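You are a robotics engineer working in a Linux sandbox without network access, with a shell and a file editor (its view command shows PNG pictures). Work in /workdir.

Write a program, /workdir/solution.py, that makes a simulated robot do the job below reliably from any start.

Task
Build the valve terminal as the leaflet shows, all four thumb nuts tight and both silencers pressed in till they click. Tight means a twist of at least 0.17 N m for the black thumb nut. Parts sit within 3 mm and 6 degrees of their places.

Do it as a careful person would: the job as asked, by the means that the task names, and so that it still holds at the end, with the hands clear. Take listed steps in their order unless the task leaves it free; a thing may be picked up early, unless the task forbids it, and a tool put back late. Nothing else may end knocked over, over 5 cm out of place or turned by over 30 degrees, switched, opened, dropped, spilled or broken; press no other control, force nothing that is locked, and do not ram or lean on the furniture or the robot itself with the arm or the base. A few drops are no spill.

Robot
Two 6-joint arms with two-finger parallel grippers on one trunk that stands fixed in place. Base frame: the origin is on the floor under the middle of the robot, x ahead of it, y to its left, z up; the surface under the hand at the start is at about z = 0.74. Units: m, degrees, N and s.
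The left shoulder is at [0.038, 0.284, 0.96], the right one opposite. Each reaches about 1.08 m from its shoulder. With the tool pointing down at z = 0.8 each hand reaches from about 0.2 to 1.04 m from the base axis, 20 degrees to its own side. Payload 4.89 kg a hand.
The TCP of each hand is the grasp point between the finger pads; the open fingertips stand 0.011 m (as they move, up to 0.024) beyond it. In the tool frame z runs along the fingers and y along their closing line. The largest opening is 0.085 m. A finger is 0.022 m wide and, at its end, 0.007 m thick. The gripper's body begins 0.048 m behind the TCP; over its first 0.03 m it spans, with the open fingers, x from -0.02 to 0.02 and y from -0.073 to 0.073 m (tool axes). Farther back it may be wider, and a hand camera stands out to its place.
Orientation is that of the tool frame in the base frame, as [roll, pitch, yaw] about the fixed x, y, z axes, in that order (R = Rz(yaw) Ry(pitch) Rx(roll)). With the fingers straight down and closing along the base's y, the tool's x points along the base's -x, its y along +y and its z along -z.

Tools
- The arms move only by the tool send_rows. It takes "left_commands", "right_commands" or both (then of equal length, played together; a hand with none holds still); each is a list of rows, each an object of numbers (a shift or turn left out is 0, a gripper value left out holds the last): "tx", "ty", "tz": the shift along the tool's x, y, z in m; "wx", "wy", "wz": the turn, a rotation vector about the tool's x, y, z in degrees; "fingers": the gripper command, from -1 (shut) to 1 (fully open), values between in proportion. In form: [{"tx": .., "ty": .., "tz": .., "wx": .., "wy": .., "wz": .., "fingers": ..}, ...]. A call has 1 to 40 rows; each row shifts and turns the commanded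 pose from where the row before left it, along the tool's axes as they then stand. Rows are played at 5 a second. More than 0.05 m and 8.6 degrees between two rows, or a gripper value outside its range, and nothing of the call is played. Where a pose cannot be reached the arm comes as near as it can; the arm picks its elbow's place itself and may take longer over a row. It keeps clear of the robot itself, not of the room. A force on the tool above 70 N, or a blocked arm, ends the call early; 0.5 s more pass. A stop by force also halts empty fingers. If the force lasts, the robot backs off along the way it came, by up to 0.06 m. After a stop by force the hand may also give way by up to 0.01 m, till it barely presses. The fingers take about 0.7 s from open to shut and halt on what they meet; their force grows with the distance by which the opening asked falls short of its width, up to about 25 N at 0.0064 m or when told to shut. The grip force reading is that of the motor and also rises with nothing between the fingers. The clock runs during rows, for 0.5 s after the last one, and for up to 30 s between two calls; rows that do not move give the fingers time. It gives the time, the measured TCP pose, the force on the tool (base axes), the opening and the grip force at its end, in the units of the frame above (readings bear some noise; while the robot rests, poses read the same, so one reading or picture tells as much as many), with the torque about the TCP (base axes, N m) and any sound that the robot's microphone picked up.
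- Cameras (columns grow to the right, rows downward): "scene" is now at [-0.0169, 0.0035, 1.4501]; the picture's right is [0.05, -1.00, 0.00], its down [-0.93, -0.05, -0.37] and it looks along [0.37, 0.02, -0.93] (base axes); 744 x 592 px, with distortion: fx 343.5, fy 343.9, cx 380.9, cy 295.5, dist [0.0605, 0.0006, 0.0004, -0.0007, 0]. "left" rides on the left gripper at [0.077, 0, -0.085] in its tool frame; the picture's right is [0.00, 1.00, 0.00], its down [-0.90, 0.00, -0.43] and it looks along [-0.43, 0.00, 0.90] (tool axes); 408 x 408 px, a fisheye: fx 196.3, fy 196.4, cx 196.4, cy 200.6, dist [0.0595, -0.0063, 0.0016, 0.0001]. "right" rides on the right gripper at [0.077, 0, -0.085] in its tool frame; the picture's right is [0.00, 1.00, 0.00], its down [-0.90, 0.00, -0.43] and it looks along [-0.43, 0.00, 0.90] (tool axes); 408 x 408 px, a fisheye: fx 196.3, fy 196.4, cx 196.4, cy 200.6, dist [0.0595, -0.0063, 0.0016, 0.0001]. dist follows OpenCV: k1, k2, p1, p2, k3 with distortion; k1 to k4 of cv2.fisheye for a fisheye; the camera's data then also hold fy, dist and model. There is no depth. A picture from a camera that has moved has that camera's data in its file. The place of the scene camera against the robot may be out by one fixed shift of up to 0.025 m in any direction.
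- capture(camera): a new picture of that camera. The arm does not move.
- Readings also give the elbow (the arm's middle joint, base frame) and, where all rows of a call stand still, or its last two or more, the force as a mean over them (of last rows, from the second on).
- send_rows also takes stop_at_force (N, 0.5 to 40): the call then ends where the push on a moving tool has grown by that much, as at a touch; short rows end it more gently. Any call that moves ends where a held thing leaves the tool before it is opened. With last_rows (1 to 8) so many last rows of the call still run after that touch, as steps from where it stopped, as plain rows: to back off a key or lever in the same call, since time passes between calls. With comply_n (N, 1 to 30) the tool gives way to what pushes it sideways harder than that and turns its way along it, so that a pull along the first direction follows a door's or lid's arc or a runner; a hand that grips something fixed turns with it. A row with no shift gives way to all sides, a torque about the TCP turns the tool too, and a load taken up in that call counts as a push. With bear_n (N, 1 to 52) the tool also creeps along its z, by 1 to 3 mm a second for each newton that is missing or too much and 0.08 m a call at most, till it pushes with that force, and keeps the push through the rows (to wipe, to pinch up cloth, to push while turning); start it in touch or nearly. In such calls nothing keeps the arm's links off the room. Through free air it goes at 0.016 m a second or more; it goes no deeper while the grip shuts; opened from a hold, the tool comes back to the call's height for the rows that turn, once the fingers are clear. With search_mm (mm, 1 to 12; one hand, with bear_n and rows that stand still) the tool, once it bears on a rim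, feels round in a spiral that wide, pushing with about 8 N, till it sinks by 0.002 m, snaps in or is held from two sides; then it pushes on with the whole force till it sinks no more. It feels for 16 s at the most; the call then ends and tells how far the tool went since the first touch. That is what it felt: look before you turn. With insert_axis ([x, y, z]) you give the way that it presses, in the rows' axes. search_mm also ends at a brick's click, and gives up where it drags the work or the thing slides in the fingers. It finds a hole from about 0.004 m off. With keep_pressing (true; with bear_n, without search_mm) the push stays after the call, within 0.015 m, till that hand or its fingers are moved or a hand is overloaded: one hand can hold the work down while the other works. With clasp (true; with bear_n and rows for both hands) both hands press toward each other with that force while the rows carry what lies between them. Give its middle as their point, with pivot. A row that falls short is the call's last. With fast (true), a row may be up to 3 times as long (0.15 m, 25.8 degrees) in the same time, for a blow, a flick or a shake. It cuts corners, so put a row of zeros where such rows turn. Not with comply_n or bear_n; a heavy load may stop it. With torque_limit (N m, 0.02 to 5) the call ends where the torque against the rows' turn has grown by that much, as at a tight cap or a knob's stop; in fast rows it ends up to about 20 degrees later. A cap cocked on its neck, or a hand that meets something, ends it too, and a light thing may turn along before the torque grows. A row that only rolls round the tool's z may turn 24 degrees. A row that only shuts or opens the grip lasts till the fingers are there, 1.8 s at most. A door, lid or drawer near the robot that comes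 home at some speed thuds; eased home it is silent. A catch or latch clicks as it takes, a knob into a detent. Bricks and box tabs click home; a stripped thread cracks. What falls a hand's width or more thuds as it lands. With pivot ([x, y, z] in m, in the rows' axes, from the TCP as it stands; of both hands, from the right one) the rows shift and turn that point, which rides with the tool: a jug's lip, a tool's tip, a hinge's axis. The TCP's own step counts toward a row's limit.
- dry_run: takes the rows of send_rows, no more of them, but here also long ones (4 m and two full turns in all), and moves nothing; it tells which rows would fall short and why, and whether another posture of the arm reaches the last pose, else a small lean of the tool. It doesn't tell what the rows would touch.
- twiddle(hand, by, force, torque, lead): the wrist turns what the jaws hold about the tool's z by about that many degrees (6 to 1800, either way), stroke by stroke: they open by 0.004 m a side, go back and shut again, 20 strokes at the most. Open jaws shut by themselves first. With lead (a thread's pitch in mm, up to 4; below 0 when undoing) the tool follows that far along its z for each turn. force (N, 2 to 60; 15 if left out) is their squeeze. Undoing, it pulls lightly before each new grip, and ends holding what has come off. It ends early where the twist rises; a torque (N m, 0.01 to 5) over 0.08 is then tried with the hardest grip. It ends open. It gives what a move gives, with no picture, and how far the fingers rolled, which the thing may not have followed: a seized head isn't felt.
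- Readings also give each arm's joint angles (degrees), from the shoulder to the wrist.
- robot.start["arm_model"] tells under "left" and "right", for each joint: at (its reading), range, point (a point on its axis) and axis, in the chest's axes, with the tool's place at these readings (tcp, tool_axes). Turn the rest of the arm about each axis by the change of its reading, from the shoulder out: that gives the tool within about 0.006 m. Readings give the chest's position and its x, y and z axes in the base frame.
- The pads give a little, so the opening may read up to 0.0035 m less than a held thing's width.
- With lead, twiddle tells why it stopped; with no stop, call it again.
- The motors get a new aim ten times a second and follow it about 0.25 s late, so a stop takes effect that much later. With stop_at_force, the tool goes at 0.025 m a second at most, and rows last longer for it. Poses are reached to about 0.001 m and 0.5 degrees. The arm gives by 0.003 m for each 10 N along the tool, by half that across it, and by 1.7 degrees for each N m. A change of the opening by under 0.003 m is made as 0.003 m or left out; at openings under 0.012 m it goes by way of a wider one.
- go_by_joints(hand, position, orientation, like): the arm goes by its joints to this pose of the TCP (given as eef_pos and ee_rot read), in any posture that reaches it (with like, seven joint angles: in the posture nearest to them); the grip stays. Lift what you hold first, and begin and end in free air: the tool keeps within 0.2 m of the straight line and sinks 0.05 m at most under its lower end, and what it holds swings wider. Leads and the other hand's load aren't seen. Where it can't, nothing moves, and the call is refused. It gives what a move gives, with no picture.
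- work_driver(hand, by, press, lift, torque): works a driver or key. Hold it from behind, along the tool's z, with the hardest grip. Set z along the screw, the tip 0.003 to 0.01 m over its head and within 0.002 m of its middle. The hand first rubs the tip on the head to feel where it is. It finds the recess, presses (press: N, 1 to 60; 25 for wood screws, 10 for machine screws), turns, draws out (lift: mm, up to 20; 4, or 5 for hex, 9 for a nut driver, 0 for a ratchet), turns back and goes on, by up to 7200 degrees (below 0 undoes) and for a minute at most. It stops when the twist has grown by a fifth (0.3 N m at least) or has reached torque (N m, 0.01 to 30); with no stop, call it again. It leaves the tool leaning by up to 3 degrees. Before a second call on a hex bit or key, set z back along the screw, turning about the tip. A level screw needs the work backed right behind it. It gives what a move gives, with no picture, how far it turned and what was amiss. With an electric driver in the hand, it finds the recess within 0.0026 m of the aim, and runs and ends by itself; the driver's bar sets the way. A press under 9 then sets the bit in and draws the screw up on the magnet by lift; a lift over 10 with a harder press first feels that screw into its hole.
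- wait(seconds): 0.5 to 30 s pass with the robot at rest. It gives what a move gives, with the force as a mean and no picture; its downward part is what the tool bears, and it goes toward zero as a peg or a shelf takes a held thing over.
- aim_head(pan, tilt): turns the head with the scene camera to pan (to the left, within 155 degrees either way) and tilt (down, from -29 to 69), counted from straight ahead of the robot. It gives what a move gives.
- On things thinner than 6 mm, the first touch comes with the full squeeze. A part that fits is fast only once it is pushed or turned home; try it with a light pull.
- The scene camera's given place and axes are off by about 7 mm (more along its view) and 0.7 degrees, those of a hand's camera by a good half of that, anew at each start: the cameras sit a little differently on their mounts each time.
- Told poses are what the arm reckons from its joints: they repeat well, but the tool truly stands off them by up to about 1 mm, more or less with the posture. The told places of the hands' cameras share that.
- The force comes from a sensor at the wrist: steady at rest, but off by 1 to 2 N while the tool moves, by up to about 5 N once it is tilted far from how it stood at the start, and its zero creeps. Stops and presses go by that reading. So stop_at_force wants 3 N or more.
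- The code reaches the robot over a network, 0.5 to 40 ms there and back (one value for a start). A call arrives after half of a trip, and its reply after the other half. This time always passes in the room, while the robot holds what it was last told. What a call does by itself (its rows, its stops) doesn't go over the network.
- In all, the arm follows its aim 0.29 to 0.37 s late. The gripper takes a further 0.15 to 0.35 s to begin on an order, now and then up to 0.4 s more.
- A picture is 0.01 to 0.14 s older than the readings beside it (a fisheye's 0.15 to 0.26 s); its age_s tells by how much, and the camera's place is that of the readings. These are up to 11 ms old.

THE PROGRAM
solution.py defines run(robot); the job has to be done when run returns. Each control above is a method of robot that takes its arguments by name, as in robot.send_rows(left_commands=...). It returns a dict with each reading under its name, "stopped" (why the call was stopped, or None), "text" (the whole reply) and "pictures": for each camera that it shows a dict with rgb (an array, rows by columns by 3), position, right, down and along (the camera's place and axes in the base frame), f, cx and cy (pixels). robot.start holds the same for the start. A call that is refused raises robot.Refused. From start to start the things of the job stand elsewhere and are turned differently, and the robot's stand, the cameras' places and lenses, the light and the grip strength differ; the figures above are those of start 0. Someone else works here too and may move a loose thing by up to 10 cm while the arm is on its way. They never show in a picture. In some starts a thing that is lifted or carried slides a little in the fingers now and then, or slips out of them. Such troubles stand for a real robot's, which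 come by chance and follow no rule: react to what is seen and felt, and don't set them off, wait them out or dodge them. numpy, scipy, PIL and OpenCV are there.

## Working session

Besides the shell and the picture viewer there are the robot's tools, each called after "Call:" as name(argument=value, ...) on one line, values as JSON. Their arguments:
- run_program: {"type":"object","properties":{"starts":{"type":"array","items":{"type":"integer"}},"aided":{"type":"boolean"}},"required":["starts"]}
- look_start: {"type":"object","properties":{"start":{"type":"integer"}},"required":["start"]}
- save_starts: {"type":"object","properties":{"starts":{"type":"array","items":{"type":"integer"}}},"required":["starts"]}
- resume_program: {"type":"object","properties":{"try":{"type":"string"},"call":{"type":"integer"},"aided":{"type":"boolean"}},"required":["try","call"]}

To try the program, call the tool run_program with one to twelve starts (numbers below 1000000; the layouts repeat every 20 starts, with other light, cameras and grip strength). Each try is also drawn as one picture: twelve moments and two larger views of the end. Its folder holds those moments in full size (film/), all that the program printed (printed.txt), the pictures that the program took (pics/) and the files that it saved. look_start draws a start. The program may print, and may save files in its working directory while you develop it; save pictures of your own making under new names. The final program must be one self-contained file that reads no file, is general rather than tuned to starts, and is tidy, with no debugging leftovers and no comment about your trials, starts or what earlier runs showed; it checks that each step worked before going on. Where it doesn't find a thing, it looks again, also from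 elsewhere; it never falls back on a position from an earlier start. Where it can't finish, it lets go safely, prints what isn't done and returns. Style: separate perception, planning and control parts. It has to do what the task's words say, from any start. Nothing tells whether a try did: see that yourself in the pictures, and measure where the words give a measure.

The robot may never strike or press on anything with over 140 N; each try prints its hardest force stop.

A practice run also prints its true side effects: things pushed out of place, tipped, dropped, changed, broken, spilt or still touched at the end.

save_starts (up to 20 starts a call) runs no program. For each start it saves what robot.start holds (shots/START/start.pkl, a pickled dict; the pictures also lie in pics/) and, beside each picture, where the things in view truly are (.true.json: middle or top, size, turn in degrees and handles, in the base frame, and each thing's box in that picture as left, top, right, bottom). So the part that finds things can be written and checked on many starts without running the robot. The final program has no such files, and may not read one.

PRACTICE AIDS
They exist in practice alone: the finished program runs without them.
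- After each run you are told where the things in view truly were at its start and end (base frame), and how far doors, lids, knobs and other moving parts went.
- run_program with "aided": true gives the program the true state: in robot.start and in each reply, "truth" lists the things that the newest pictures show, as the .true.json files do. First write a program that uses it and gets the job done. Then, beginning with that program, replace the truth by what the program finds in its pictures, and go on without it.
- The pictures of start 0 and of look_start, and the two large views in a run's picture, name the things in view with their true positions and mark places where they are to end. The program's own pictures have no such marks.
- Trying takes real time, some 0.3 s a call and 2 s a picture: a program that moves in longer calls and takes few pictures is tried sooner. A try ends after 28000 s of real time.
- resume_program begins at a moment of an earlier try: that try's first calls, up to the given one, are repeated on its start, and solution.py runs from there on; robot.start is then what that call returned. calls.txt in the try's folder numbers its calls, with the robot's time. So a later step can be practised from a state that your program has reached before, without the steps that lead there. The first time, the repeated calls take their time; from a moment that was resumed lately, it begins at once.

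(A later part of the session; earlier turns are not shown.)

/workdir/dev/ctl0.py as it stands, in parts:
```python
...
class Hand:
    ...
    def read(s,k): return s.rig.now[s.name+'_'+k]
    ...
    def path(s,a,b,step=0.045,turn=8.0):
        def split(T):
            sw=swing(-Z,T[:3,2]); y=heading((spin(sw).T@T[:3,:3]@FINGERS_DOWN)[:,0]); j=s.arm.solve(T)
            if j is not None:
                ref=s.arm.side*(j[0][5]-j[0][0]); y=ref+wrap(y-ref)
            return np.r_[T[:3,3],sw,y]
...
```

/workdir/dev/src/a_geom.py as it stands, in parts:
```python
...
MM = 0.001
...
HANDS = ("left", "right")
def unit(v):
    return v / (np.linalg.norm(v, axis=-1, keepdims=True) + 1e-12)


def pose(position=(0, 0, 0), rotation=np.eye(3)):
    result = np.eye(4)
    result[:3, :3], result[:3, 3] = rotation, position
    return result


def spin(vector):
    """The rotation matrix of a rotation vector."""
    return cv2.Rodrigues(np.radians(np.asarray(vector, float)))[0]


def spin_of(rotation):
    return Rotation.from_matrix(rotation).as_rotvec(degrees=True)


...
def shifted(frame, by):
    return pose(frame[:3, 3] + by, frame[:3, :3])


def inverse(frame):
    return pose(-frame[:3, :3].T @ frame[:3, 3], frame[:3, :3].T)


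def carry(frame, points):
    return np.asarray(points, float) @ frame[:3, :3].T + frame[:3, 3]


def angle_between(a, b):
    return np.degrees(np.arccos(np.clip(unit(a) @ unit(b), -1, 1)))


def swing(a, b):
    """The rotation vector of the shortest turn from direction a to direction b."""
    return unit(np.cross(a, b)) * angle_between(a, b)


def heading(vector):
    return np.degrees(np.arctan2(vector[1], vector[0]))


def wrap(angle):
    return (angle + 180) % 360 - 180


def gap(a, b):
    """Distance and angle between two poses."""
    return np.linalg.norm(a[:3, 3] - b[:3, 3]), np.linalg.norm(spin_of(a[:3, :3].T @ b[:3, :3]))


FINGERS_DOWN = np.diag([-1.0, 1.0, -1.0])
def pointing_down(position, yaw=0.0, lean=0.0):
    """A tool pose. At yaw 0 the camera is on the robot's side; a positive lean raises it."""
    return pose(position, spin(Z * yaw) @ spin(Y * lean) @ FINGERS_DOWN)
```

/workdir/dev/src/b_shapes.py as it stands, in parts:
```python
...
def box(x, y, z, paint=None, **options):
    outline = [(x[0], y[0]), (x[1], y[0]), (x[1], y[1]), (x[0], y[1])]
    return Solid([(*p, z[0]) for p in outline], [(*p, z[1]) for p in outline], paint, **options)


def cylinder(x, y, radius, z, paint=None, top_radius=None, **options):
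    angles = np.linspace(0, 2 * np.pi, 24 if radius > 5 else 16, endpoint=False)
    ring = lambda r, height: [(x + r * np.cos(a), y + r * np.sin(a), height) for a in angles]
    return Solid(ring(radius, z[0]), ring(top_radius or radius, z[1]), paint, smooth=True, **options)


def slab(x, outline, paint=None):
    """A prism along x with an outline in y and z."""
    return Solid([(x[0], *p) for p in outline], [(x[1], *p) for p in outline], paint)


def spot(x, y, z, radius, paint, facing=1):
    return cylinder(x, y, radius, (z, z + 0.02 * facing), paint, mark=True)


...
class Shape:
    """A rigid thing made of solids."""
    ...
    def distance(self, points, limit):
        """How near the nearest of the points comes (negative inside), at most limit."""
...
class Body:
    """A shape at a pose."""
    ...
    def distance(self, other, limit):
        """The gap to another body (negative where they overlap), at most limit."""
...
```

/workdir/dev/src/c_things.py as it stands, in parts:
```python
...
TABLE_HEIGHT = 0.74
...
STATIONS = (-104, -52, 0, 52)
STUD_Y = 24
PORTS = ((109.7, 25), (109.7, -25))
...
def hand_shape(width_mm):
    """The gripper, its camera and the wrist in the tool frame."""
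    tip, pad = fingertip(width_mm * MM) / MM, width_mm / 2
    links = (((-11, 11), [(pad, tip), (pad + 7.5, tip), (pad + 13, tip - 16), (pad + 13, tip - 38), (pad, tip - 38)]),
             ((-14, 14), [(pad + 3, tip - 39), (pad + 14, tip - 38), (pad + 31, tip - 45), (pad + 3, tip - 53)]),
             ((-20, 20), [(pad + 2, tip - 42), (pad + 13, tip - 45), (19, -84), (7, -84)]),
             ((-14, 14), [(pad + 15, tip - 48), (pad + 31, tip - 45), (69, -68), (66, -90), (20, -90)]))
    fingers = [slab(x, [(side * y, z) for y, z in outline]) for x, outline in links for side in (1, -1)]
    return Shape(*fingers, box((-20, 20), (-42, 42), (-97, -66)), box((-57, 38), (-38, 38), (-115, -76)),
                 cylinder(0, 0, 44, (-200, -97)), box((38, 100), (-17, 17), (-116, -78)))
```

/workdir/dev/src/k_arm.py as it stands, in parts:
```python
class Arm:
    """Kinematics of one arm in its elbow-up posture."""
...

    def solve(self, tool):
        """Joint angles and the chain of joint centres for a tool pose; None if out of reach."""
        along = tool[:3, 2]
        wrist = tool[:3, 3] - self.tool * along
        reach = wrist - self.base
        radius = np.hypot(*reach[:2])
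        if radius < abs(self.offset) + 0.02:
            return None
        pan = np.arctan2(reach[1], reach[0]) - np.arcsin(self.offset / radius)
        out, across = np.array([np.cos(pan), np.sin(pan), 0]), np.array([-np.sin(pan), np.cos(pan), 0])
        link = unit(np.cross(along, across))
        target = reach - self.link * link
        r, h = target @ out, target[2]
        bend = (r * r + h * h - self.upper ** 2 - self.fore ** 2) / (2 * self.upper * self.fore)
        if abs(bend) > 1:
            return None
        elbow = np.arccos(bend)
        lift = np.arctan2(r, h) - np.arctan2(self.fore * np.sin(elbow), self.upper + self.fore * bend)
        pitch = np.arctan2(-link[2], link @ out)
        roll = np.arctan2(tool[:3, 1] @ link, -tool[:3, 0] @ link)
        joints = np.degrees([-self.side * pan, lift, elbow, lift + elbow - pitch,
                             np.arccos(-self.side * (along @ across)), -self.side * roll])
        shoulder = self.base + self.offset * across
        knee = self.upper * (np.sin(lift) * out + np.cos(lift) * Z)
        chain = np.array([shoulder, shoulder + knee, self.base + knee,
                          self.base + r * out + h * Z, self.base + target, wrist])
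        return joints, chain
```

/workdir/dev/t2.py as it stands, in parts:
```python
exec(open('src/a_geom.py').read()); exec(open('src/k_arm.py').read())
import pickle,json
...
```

View /workdir/tmp/hand.png

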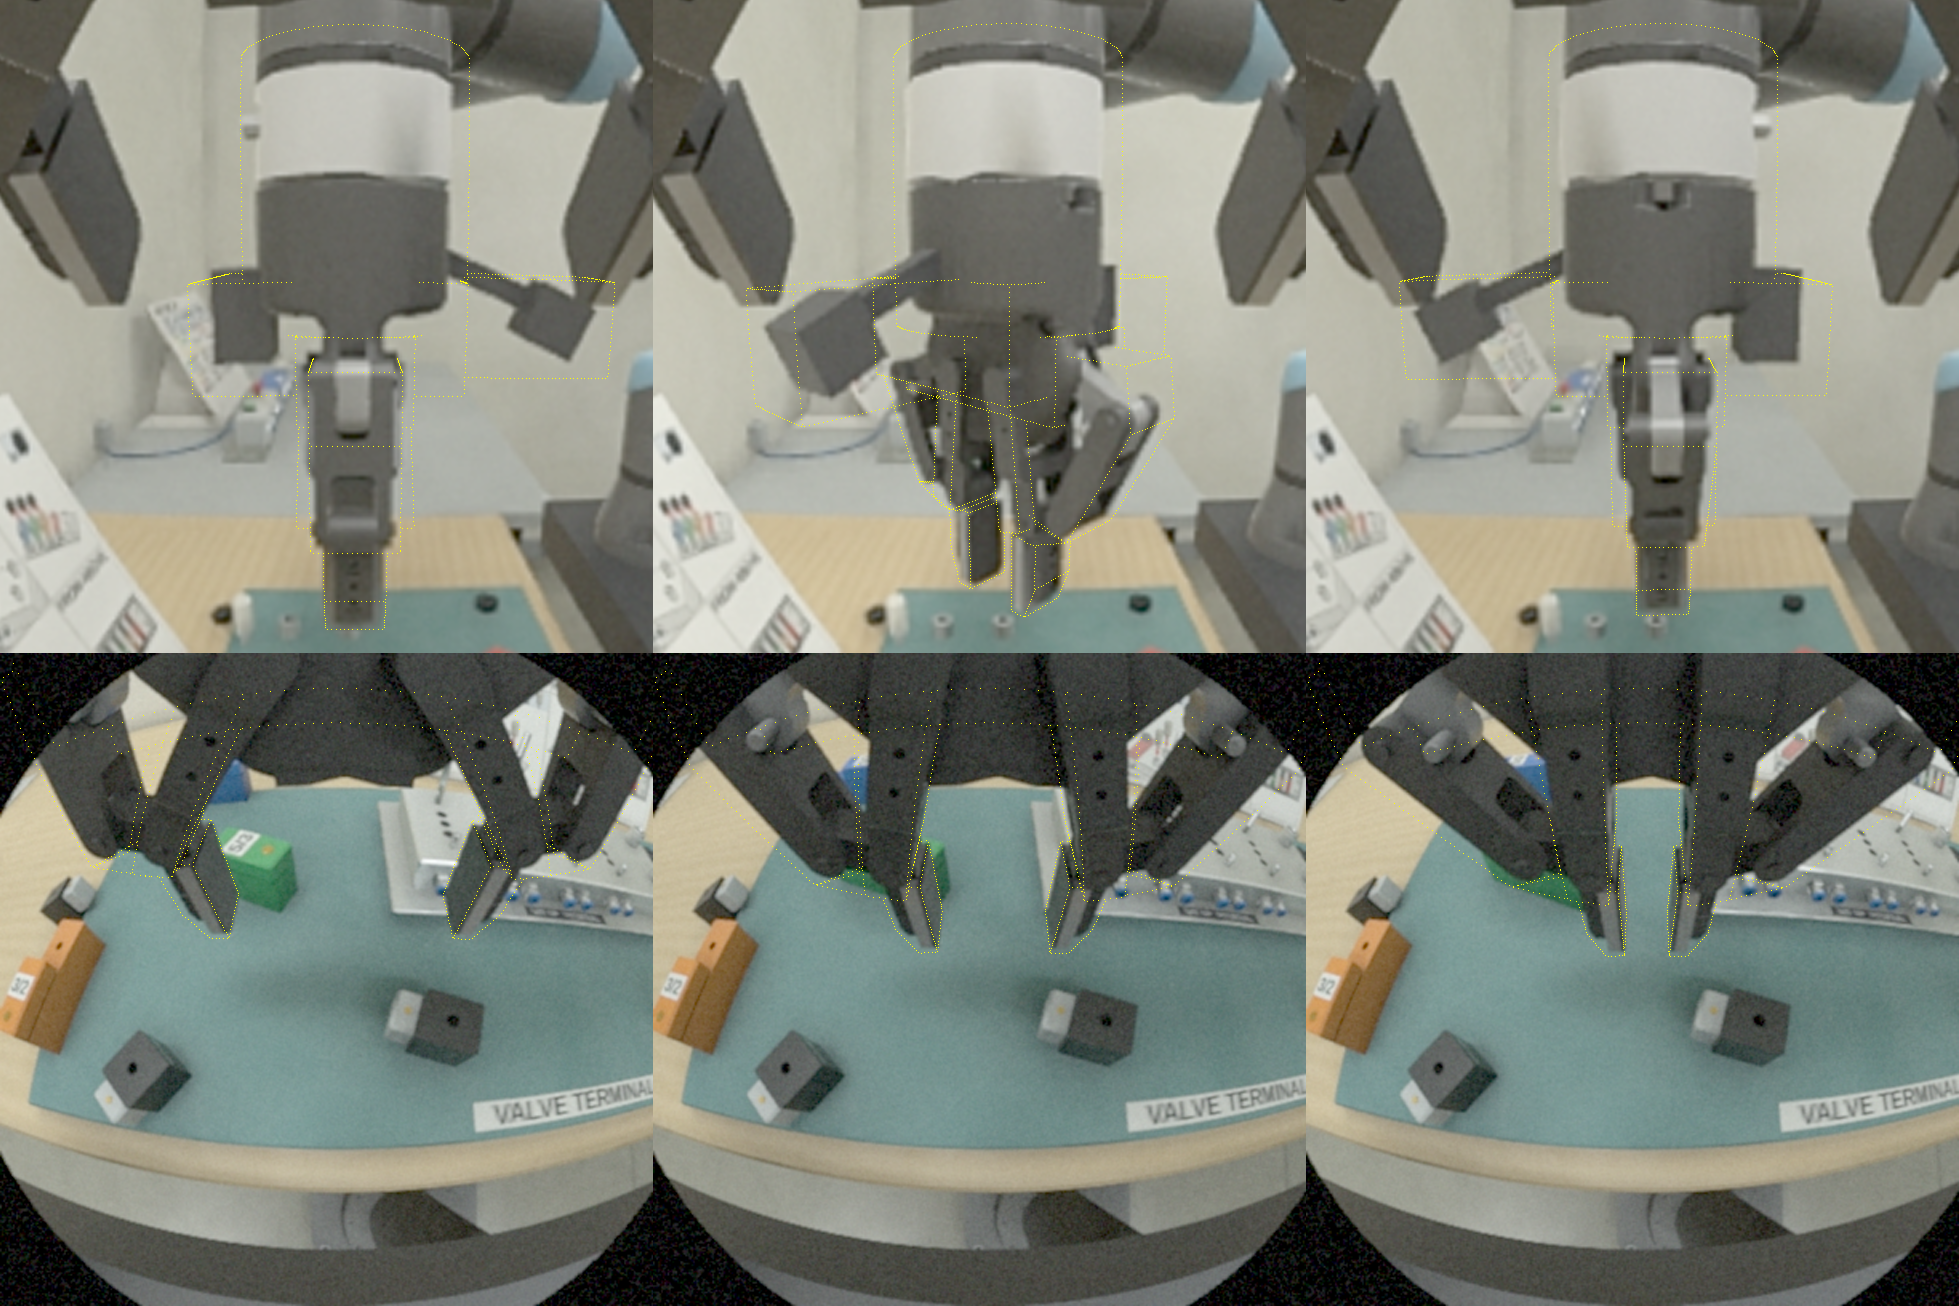

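```bash
cd /workdir/dev; sed -i 's/(-42, 42), (-97, -66)/(-42, 42), (-97, -52)/' src/c_things.py
cat >> src/c_things.py <<'EOF'


CAMERA_MOUNT = pose((0.077, 0, -0.0843), spin(Y * -25.5) @ spin(Z * 90))

TABLE = Shape(box((-700, 700), (-450, 700), (-60, 0)))
MAT = Shape(box((-400, 400), (-160, 160), (-12, 0), "teal"))
LEAFLET = Shape(slab((-210, 210), [(-96, 0), (96, 0), (39, 265)], "grey"))
MANIFOLD = Shape(
    box((-145, 145), (-66, 66), (-38, -30), "grey"),
    box((-130, 130), (-46, 46), (-30, 0), "grey"),
    *(spot(x, y, 0, 3.8, "black") for x in STATIONS for y in (-16, -4, 8)),
    *(cylinder(x, STUD_Y, 2.8, (0, 27 if x > 0 else 71), "grey") for x in STATIONS),
    *(cylinder(x, -30, 2.5, (0, 10), "grey") for x in STATIONS),
    *(cylinder(x, y, 7.5, (0, 18), "grey") for x, y in PORTS))


EOF
cat > src/l_space.py <<'EOF'
def glide(arm, start, goal, step=0.04, turn=8.0):
    """Poses in small steps from start to goal, rolling the way that the last joint allows."""
    def coordinates(tool):
        lean = swing(-Z, tool[:3, 2])
        yaw = heading((spin(-lean) @ tool[:3, :3] @ FINGERS_DOWN)[:, 0])
        solution = arm.solve(tool)
        if solution:
            rolled = arm.side * (solution[0][5] - solution[0][0])
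            yaw = rolled + wrap(yaw - rolled)
        return np.r_[tool[:3, 3], lean, yaw]

    first = coordinates(start)
    change = coordinates(goal) - first
    count = int(np.ceil(max(np.linalg.norm(change[:3]) / step, np.linalg.norm(change[3:]) / turn, 0.5)))
    return [pose(c[:3], spin(c[3:6]) @ spin(Z * c[6]) @ FINGERS_DOWN)
            for c in first + change * np.arange(1, count + 1)[:, None] / count]


def at_height(tool, height):
    return shifted(tool, Z * (height - tool[2, 3]))


class Space:
    """Where a hand can go among the obstacles, with its opening and with its load (in the tool frame)."""

    ARM_RADIUS = 0.06
    TRAVEL_ROOM = 0.02

    def __init__(self, arm, obstacles, width, load=None):
        self.arm, self.obstacles, self.load = arm, obstacles, load
        self.hand = hand_shape(round(width / MM))

    def room(self, tool, limit=0.01):
        """The smallest gap to an obstacle, at most limit; negative also where the arm does not reach."""
        solution = self.arm.solve(tool)
        if not solution or not self.arm.allows(solution[0]):
            return -1.0
        chain = solution[1][2:]
        links = np.vstack([np.linspace(a, b, 5) for a, b in zip(chain, chain[1:])])
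        moving = [Body(self.hand, tool)] + ([Body(self.load.shape, tool @ self.load.pose)] if self.load else [])
        for obstacle in self.obstacles:
            near = obstacle.shape.distance(carry(inverse(obstacle.pose), links), limit + self.ARM_RADIUS)
            limit = min(limit, near - self.ARM_RADIUS, *(body.distance(obstacle, limit) for body in moving))
            if limit < -0.005:
                break
        return limit

    def passes(self, start, goal, room):
        """Whether the straight way keeps that much room, and the roll goes without a jump."""
        poses = [start] + glide(self.arm, start, goal, step=0.02)
        if any(self.room(tool, room + MM) < room for tool in poses[1:]):
            return False
        rolls = [solution[0][5] for solution in map(self.arm.solve, poses) if solution]
        return np.all(abs(np.diff(rolls)) < 90)

    def route(self, start, goal):
        """The corners of a way up, across and down from start to goal; None if there is none."""
        leaving, arriving = (np.clip(self.room(end), 0, 0.01) - 0.003 for end in (start, goal))
        far = np.linalg.norm(goal[:2, 3] - start[:2, 3]) > 0.2
        lowest = max(start[2, 3], goal[2, 3], TABLE_HEIGHT + 0.15 * far)
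        for height in lowest + np.array([0, 0.02, 0.045, 0.08, 0.13, 0.2, 0.28]):
            up, over = at_height(start, height), at_height(goal, height)
            if not (self.passes(start, up, leaving) and self.passes(over, goal, arriving)):
                continue
            midway = glide(self.arm, up, over)
            midway = midway[len(midway) // 2]
            outward = unit((midway[:3, 3] - self.arm.base) * (1, 1, 0))
            for detour in (0, -0.08, 0.1, -0.16, 0.2):
                across = [up, shifted(midway, outward * detour), over] if detour else [up, over]
                if all(self.passes(a, b, self.TRAVEL_ROOM) for a, b in zip(across, across[1:])):
                    return across + [goal]
        return None

    def viewpoints(self, start, target, distance, merit):
        """Free tool poses whose camera has the target in clear view, the best first.

        merit rates a tool pose and the direction from the target to the camera."""
        options = []
        for yaw, lean, aside, farther in itertools.product(
                range(0, 360, 30), (0, 14, -14, 28, -28, -42), (0, 0.5, -0.5), (1, 1.25, 1.6)):
            tool = pointing_down((0, 0, 0), yaw, lean)
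            sight = (tool @ CAMERA_MOUNT)[:3, :3] @ unit(np.array([aside, -0.42, 1]))
            tool[:3, 3] = target - sight * distance * farther - carry(tool, CAMERA_MOUNT[:3, 3])
            effort = gap(start, tool)[1] / 600 + abs(lean) / 200 + (farther - 1)
            options.append((effort - merit(tool, -sight), tool))
        for _, tool in sorted(options, key=lambda option: option[0]):
            if self.room(tool, 0.03) > self.TRAVEL_ROOM + 0.003:
                yield tool


EOF
python - <<'EOF'
s=open('src/k_arm.py').read()
if 'def allows' not in s:
    s=s.replace('''    def solve(self, tool):''','''    def allows(self, joints):
        """Whether the joints keep clear of their ends, and the elbow is neither straight nor folded."""
        return np.all((joints > self.range[:, 0] + 5) & (joints < self.range[:, 1] - 5)) and 14 < joints[2] < 152

    def solve(self, tool):''')
open('src/k_arm.py','w').write(s)
EOF
cat > ex7.py <<'EOF'
import pickle, time
def rows_of(a,poses):
    rows=[]
    for T in poses:
        d=inverse(a)@T; a=T; rows.append(dict(zip(('tx','ty','tz','wx','wy','wz'),map(float,np.r_[d[:3,3],spin_of(d[:3,:3])]))))
    return rows
def run(robot):
    np.set_printoptions(precision=4,suppress=True,linewidth=200)
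    now=dict(robot.start); shots=[]; t0=time.time()
    arms={h:Arm(now['arm_model'][h],np.array(now['chest position'])) for h in HANDS}
    tool=lambda h: pose(now[h+'_eef_pos'],Rotation.from_euler('xyz',now[h+'_ee_rot'],degrees=True).as_matrix())
    def play(h,corners,fingers=None):
        a=tool(h); poses=[]
        for c in corners:
            b=poses[-1] if poses else a
            if gap(b,c)[0]>1e-4 or gap(b,c)[1]>0.1: poses+=glide(arms[h],b,c)+[c]
        rows=rows_of(a,poses+[corners[-1]])
        if fingers is not None: rows[0]['fingers']=2*fingers/0.085-1
        for i in range(0,len(rows),40):
            r=robot.send_rows(**{h+'_commands':rows[i:i+40]}); now.update(r)
            if r['stopped']: print('STOP',r['stopped'])
        e=gap(tool(h),corners[-1])
        if e[0]>0.0015 or e[1]>1: print('off',h,e,now[h+'_joint angles'],r['text'].split('\n')[-1][:300])
    def snap(cam,tag):
        r=robot.capture(camera=cam); d=dict(r['pictures'][cam]); d.update(tag=tag,cam=cam,truth=r.get('truth'),read={k:v for k,v in now.items() if k not in('pictures','truth','arm_model')})
        shots.append(d); return d
    park={h:pointing_down((0.40,0.55*s,1.3)) for h,s in zip(HANDS,(1,-1))}
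    for h in HANDS: play(h,[at_height(tool(h),1.15),park[h]])
    now.update(robot.aim_head(pan=0,tilt=52))
    T=snap('scene','scene')['truth']; get=lambda n:[t for t in T if t['name']==n]
    frame=lambda t,z: pose((*t['centre'][:2],z),spin(Z*t['yaw']))
    M=frame(get('valve manifold')[0],0.79); B=frame(get('valve terminal board')[0],0.752)
    lf=get('valve terminal leaflet'); print('leaflet',lf)
    L=frame(lf[0],0.74) if lf else shifted(B,np.array([0.29,0,-0.012]))
    parts=[t for t in T if 'terminal' not in t['name'] and 'manifold' not in t['name'] and any(k in t['name'] for k in('valve','coil','plate','nut','silencer')) and 'mini' not in t['name']]
    print(len(parts),[t['name'] for t in T if t not in parts])
    obst=[Body(TABLE,shifted(B,-Z*0.012)),Body(MAT,B),Body(MANIFOLD,M),Body(LEAFLET,L)]+[Body(Shape(box(*[(-500*s,500*s) for s in t['size'][:2]],(0,1000*(t['foot_top_z'][1]-0.74)))),frame(t,0.74)) for t in parts]
    def visit(h,target,dist,merit,tag,w=0.085):
        sp=Space(arms[h],obst,w)
        for V in itertools.islice(sp.viewpoints(tool(h),target,dist,merit),6):
            r=sp.route(tool(h),V)
            if r: play(h,r,w); snap(h,tag); return V
        print('no view',h,tag)
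    for h,s in zip(HANDS,(1,-1)):
        a=arms[h]; c=carry(M,(-0.026,0,0))
        if h=='left':
            for G in (pointing_down((0.5,0.3,0.9)),pointing_down((0.2,0.3,0.8)),pointing_down((1.2,0.3,0.8))):
                r=robot.dry_run(left_commands=rows_of(tool(h),[at_height(G,1.1),G])); print({k:v for k,v in r.items() if k!='truth'})
        for yaw in (-100,-10,80):
            visit(h,c,0.17,lambda V,d: d[2]-gap(V,pointing_down((0,0,0),yaw*a.side))[1]/60,'man')
        visit(h,c,0.2,lambda V,d: -angle_between(d,unit(np.array([-0.6,0,1])))/30,'man')
        if h=='left': visit(h,carry(L,(0,-0.03,0.13)),0.3,lambda V,d: -angle_between(d,unit(np.array([-1,0,0.6])))/30,'leaf')
        for u,v in ((0,-0.1),(0.21,-0.1),(0.42,-0.1),(0.42,0.12),(0.21,0.12),(0,0.12))[(h=='right'):6-(h=='right')]:
            visit(h,carry(B,(-s*u,v,0)),0.27,lambda V,d: -angle_between(d,Z)/30-gap(V,pointing_down((0,0,0)))[1]/100,'sweep')
        for i,t in enumerate(parts):
            p=np.array(t['centre']); r=np.linalg.norm((p-a.base)[:2]); own=p[1]*s>0
            near=np.linalg.norm((p-arms['left' if p[1]>0 else 'right'].base)[:2])<0.3
            if own==near: continue
            seen=[]
            for k in range(2):
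                V=visit(h,p,0.17,lambda V,d: (min(50,min(angle_between(d,e) for e in seen))/40 if seen else 0)-abs(angle_between(d,Z)-25)/40,f'look {i}')
                if V is not None: seen.append(unit(carry(V,CAMERA_MOUNT[:3,3])-p))
            sp=Space(a,obst,0.046); yaws=sorted((t['yaw']+90,t['yaw']-90),key=lambda y:gap(tool(h),pointing_down(p,y))[1])
            for V in (pointing_down((*p[:2],t['foot_top_z'][1]+0.05),y) for y in yaws):
                r=sp.room(V,0.03)>0.02 and sp.route(tool(h),V)
                if r: play(h,r,0.046); snap(h,f'hover {i}'); break
        play(h,Space(a,obst,0.085).route(tool(h),park[h]))
    pickle.dump(dict(shots=shots,parts=parts,truth=T),open('data.pkl','wb')); print('real',time.time()-t0,'cpu',time.process_time(),'t',now['t'])
EOF
cat src/a_geom.py src/b_shapes.py src/c_things.py src/k_arm.py src/l_space.py ex7.py > ../solution.py
cat > fake.py <<'EOF'
# kinematic stand-in for quick checks of planning code
import pickle,json,numpy as np,sys,os
from scipy.spatial.transform import Rotation as R
class Fake:
    class Refused(Exception): pass
    def __init__(s,n):
        s.start=pickle.load(open(f'/workdir/shots/{n}/start.pkl','rb')); T=json.load(open(f'/workdir/shots/{n}/pics/000_scene.true.json'))
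        s.T=T if isinstance(T,list) else T.get('things',T); s.now={k:v for k,v in s.start.items() if k!='pictures'}; s.now['stopped']=None; s.n=0
    def send_rows(s,**a):
        for h in('left','right'):
            for r in a.get(h+'_commands',[]):
                t=np.array([r.get(k,0) for k in('tx','ty','tz')]); w=np.array([r.get(k,0) for k in('wx','wy','wz')]); assert np.linalg.norm(t)<=0.05 and np.linalg.norm(w)<=8.6,(t,w)
                Q=R.from_euler('xyz',s.now[h+'_ee_rot'],degrees=True); s.now[h+'_eef_pos']=s.now[h+'_eef_pos']+Q.apply(t); s.now[h+'_ee_rot']=(Q*R.from_rotvec(w,degrees=True)).as_euler('xyz',degrees=True); s.now['t']+=0.2
        s.now['t']+=0.5; return dict(s.now)
    def aim_head(s,**a): return dict(s.now)
    def dry_run(s,**a): return {}
    def capture(s,camera): s.n+=1; return dict(pictures={camera:{}},truth=s.T)
if __name__=='__main__':
    sys.path.insert(0,'/workdir'); os.chdir('/workdir/tmp'); import solution
    for n in map(int,sys.argv[1:]): f=Fake(n); solution.run(f); print(n,'pictures',f.n)
EOF
time python fake.py 0 19 2>&1 | cut -c1-250
```

```text
leaflet [{'name': 'valve terminal leaflet', 'centre': [0.738, -0.016, 0.873], 'size': [0.42, 0.193, 0.265], 'yaw': -90.0, 'tilt': 0, 'foot_top_z': [0.74, 1.005], 'box': [308, -6, 519, 163]}]
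13 ['valve manifold', 'valve terminal leaflet', 'valve terminal board']
{}
{}
{}
Traceback (most recent call last):
  File "/workdir/dev/fake.py", line 20, in <module>
    for n in map(int,sys.argv[1:]): f=Fake(n); solution.run(f); print(n,'pictures',f.n)
                                               ~~~~~~~~~~~~^^^
  File "/workdir/solution.py", line 437, in run
    play(h,Space(a,obst,0.085).route(tool(h),park[h]))
    ~~~~^^^^^^^^^^^^^^^^^^^^^^^^^^^^^^^^^^^^^^^^^^^^^^
  File "/workdir/solution.py", line 384, in play
    for c in corners:
             ^^^^^^^
TypeError: 'NoneType' object is not iterable
real	0m5.489s
user	0m5.454s
sys	0m0.105s
```

```bash
cd /workdir/dev; python - <<'EOF'
s=open('src/l_space.py').read()
s=s.replace('''def at_height(tool, height):
    return shifted(tool, Z * (height - tool[2, 3]))''','''def raised(tool, height):
    """The pose moved up to that height, if it is lower."""
    return shifted(tool, Z * max(0, height - tool[2, 3]))''')
s=s.replace('''        lowest = max(start[2, 3], goal[2, 3], TABLE_HEIGHT + 0.15 * far)
        for height in lowest + np.array([0, 0.02, 0.045, 0.08, 0.13, 0.2, 0.28]):
            up, over = at_height(start, height), at_height(goal, height)
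''','''        lowest = max(min(start[2, 3], goal[2, 3]), TABLE_HEIGHT + 0.15 * far)
        for height in lowest + np.array([0, 0.02, 0.045, 0.08, 0.13, 0.2, 0.28]):
            up, over = raised(start, height), raised(goal, height)
''')
open('src/l_space.py','w').write(s)
s=open('ex7.py').read()
s=s.replace('at_height','raised').replace("(0.40,0.55*s,1.3)","(0.33,0.72*s,1.2)")
open('ex7.py','w').write(s)
EOF
cat src/a_geom.py src/b_shapes.py src/c_things.py src/k_arm.py src/l_space.py ex7.py > ../solution.py
time python fake.py 0 2 3 4 6 9 10 12 18 19 2>&1 | cut -c1-150 | grep -v -E "^\{|^leaflet"
```

```text
13 ['valve manifold', 'valve terminal leaflet', 'valve terminal board']
real 7.79390549659729 cpu 8.372253631 t 172.99999999999898
0 pictures 58
13 ['valve manifold', 'valve terminal leaflet', 'valve terminal board']
real 7.036129474639893 cpu 15.614927448 t 168.79999999999916
2 pictures 58
13 ['valve manifold', 'valve terminal board', 'valve terminal leaflet']
real 8.582844972610474 cpu 24.315205539 t 156.6999999999997
3 pictures 56
13 ['valve manifold', 'valve terminal leaflet', 'valve terminal board']
real 9.203404188156128 cpu 33.740914788 t 170.99999999999918
4 pictures 58
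13 ['valve manifold', 'valve terminal leaflet', 'valve terminal board']
real 6.343201637268066 cpu 40.1673366 t 174.39999999999893
6 pictures 59
13 ['valve manifold', 'valve terminal leaflet', 'valve terminal board']
real 8.324382066726685 cpu 48.526772876 t 176.79999999999876
9 pictures 58
13 ['valve manifold', 'valve terminal board']
real 8.551074266433716 cpu 57.015237205 t 164.89999999999935
10 pictures 58
13 ['valve manifold', 'valve terminal leaflet', 'valve terminal board']
real 8.805609941482544 cpu 65.778350849 t 169.89999999999912
12 pictures 58
13 ['valve manifold', 'valve terminal leaflet', 'valve terminal board']
real 5.979089736938477 cpu 71.854518828 t 178.59999999999872
18 pictures 59
13 ['valve manifold', 'valve terminal board']
real 8.150627851486206 cpu 80.103189011 t 162.49999999999952
19 pictures 58
real	1m19.305s
user	1m20.128s
sys	0m0.091s
```

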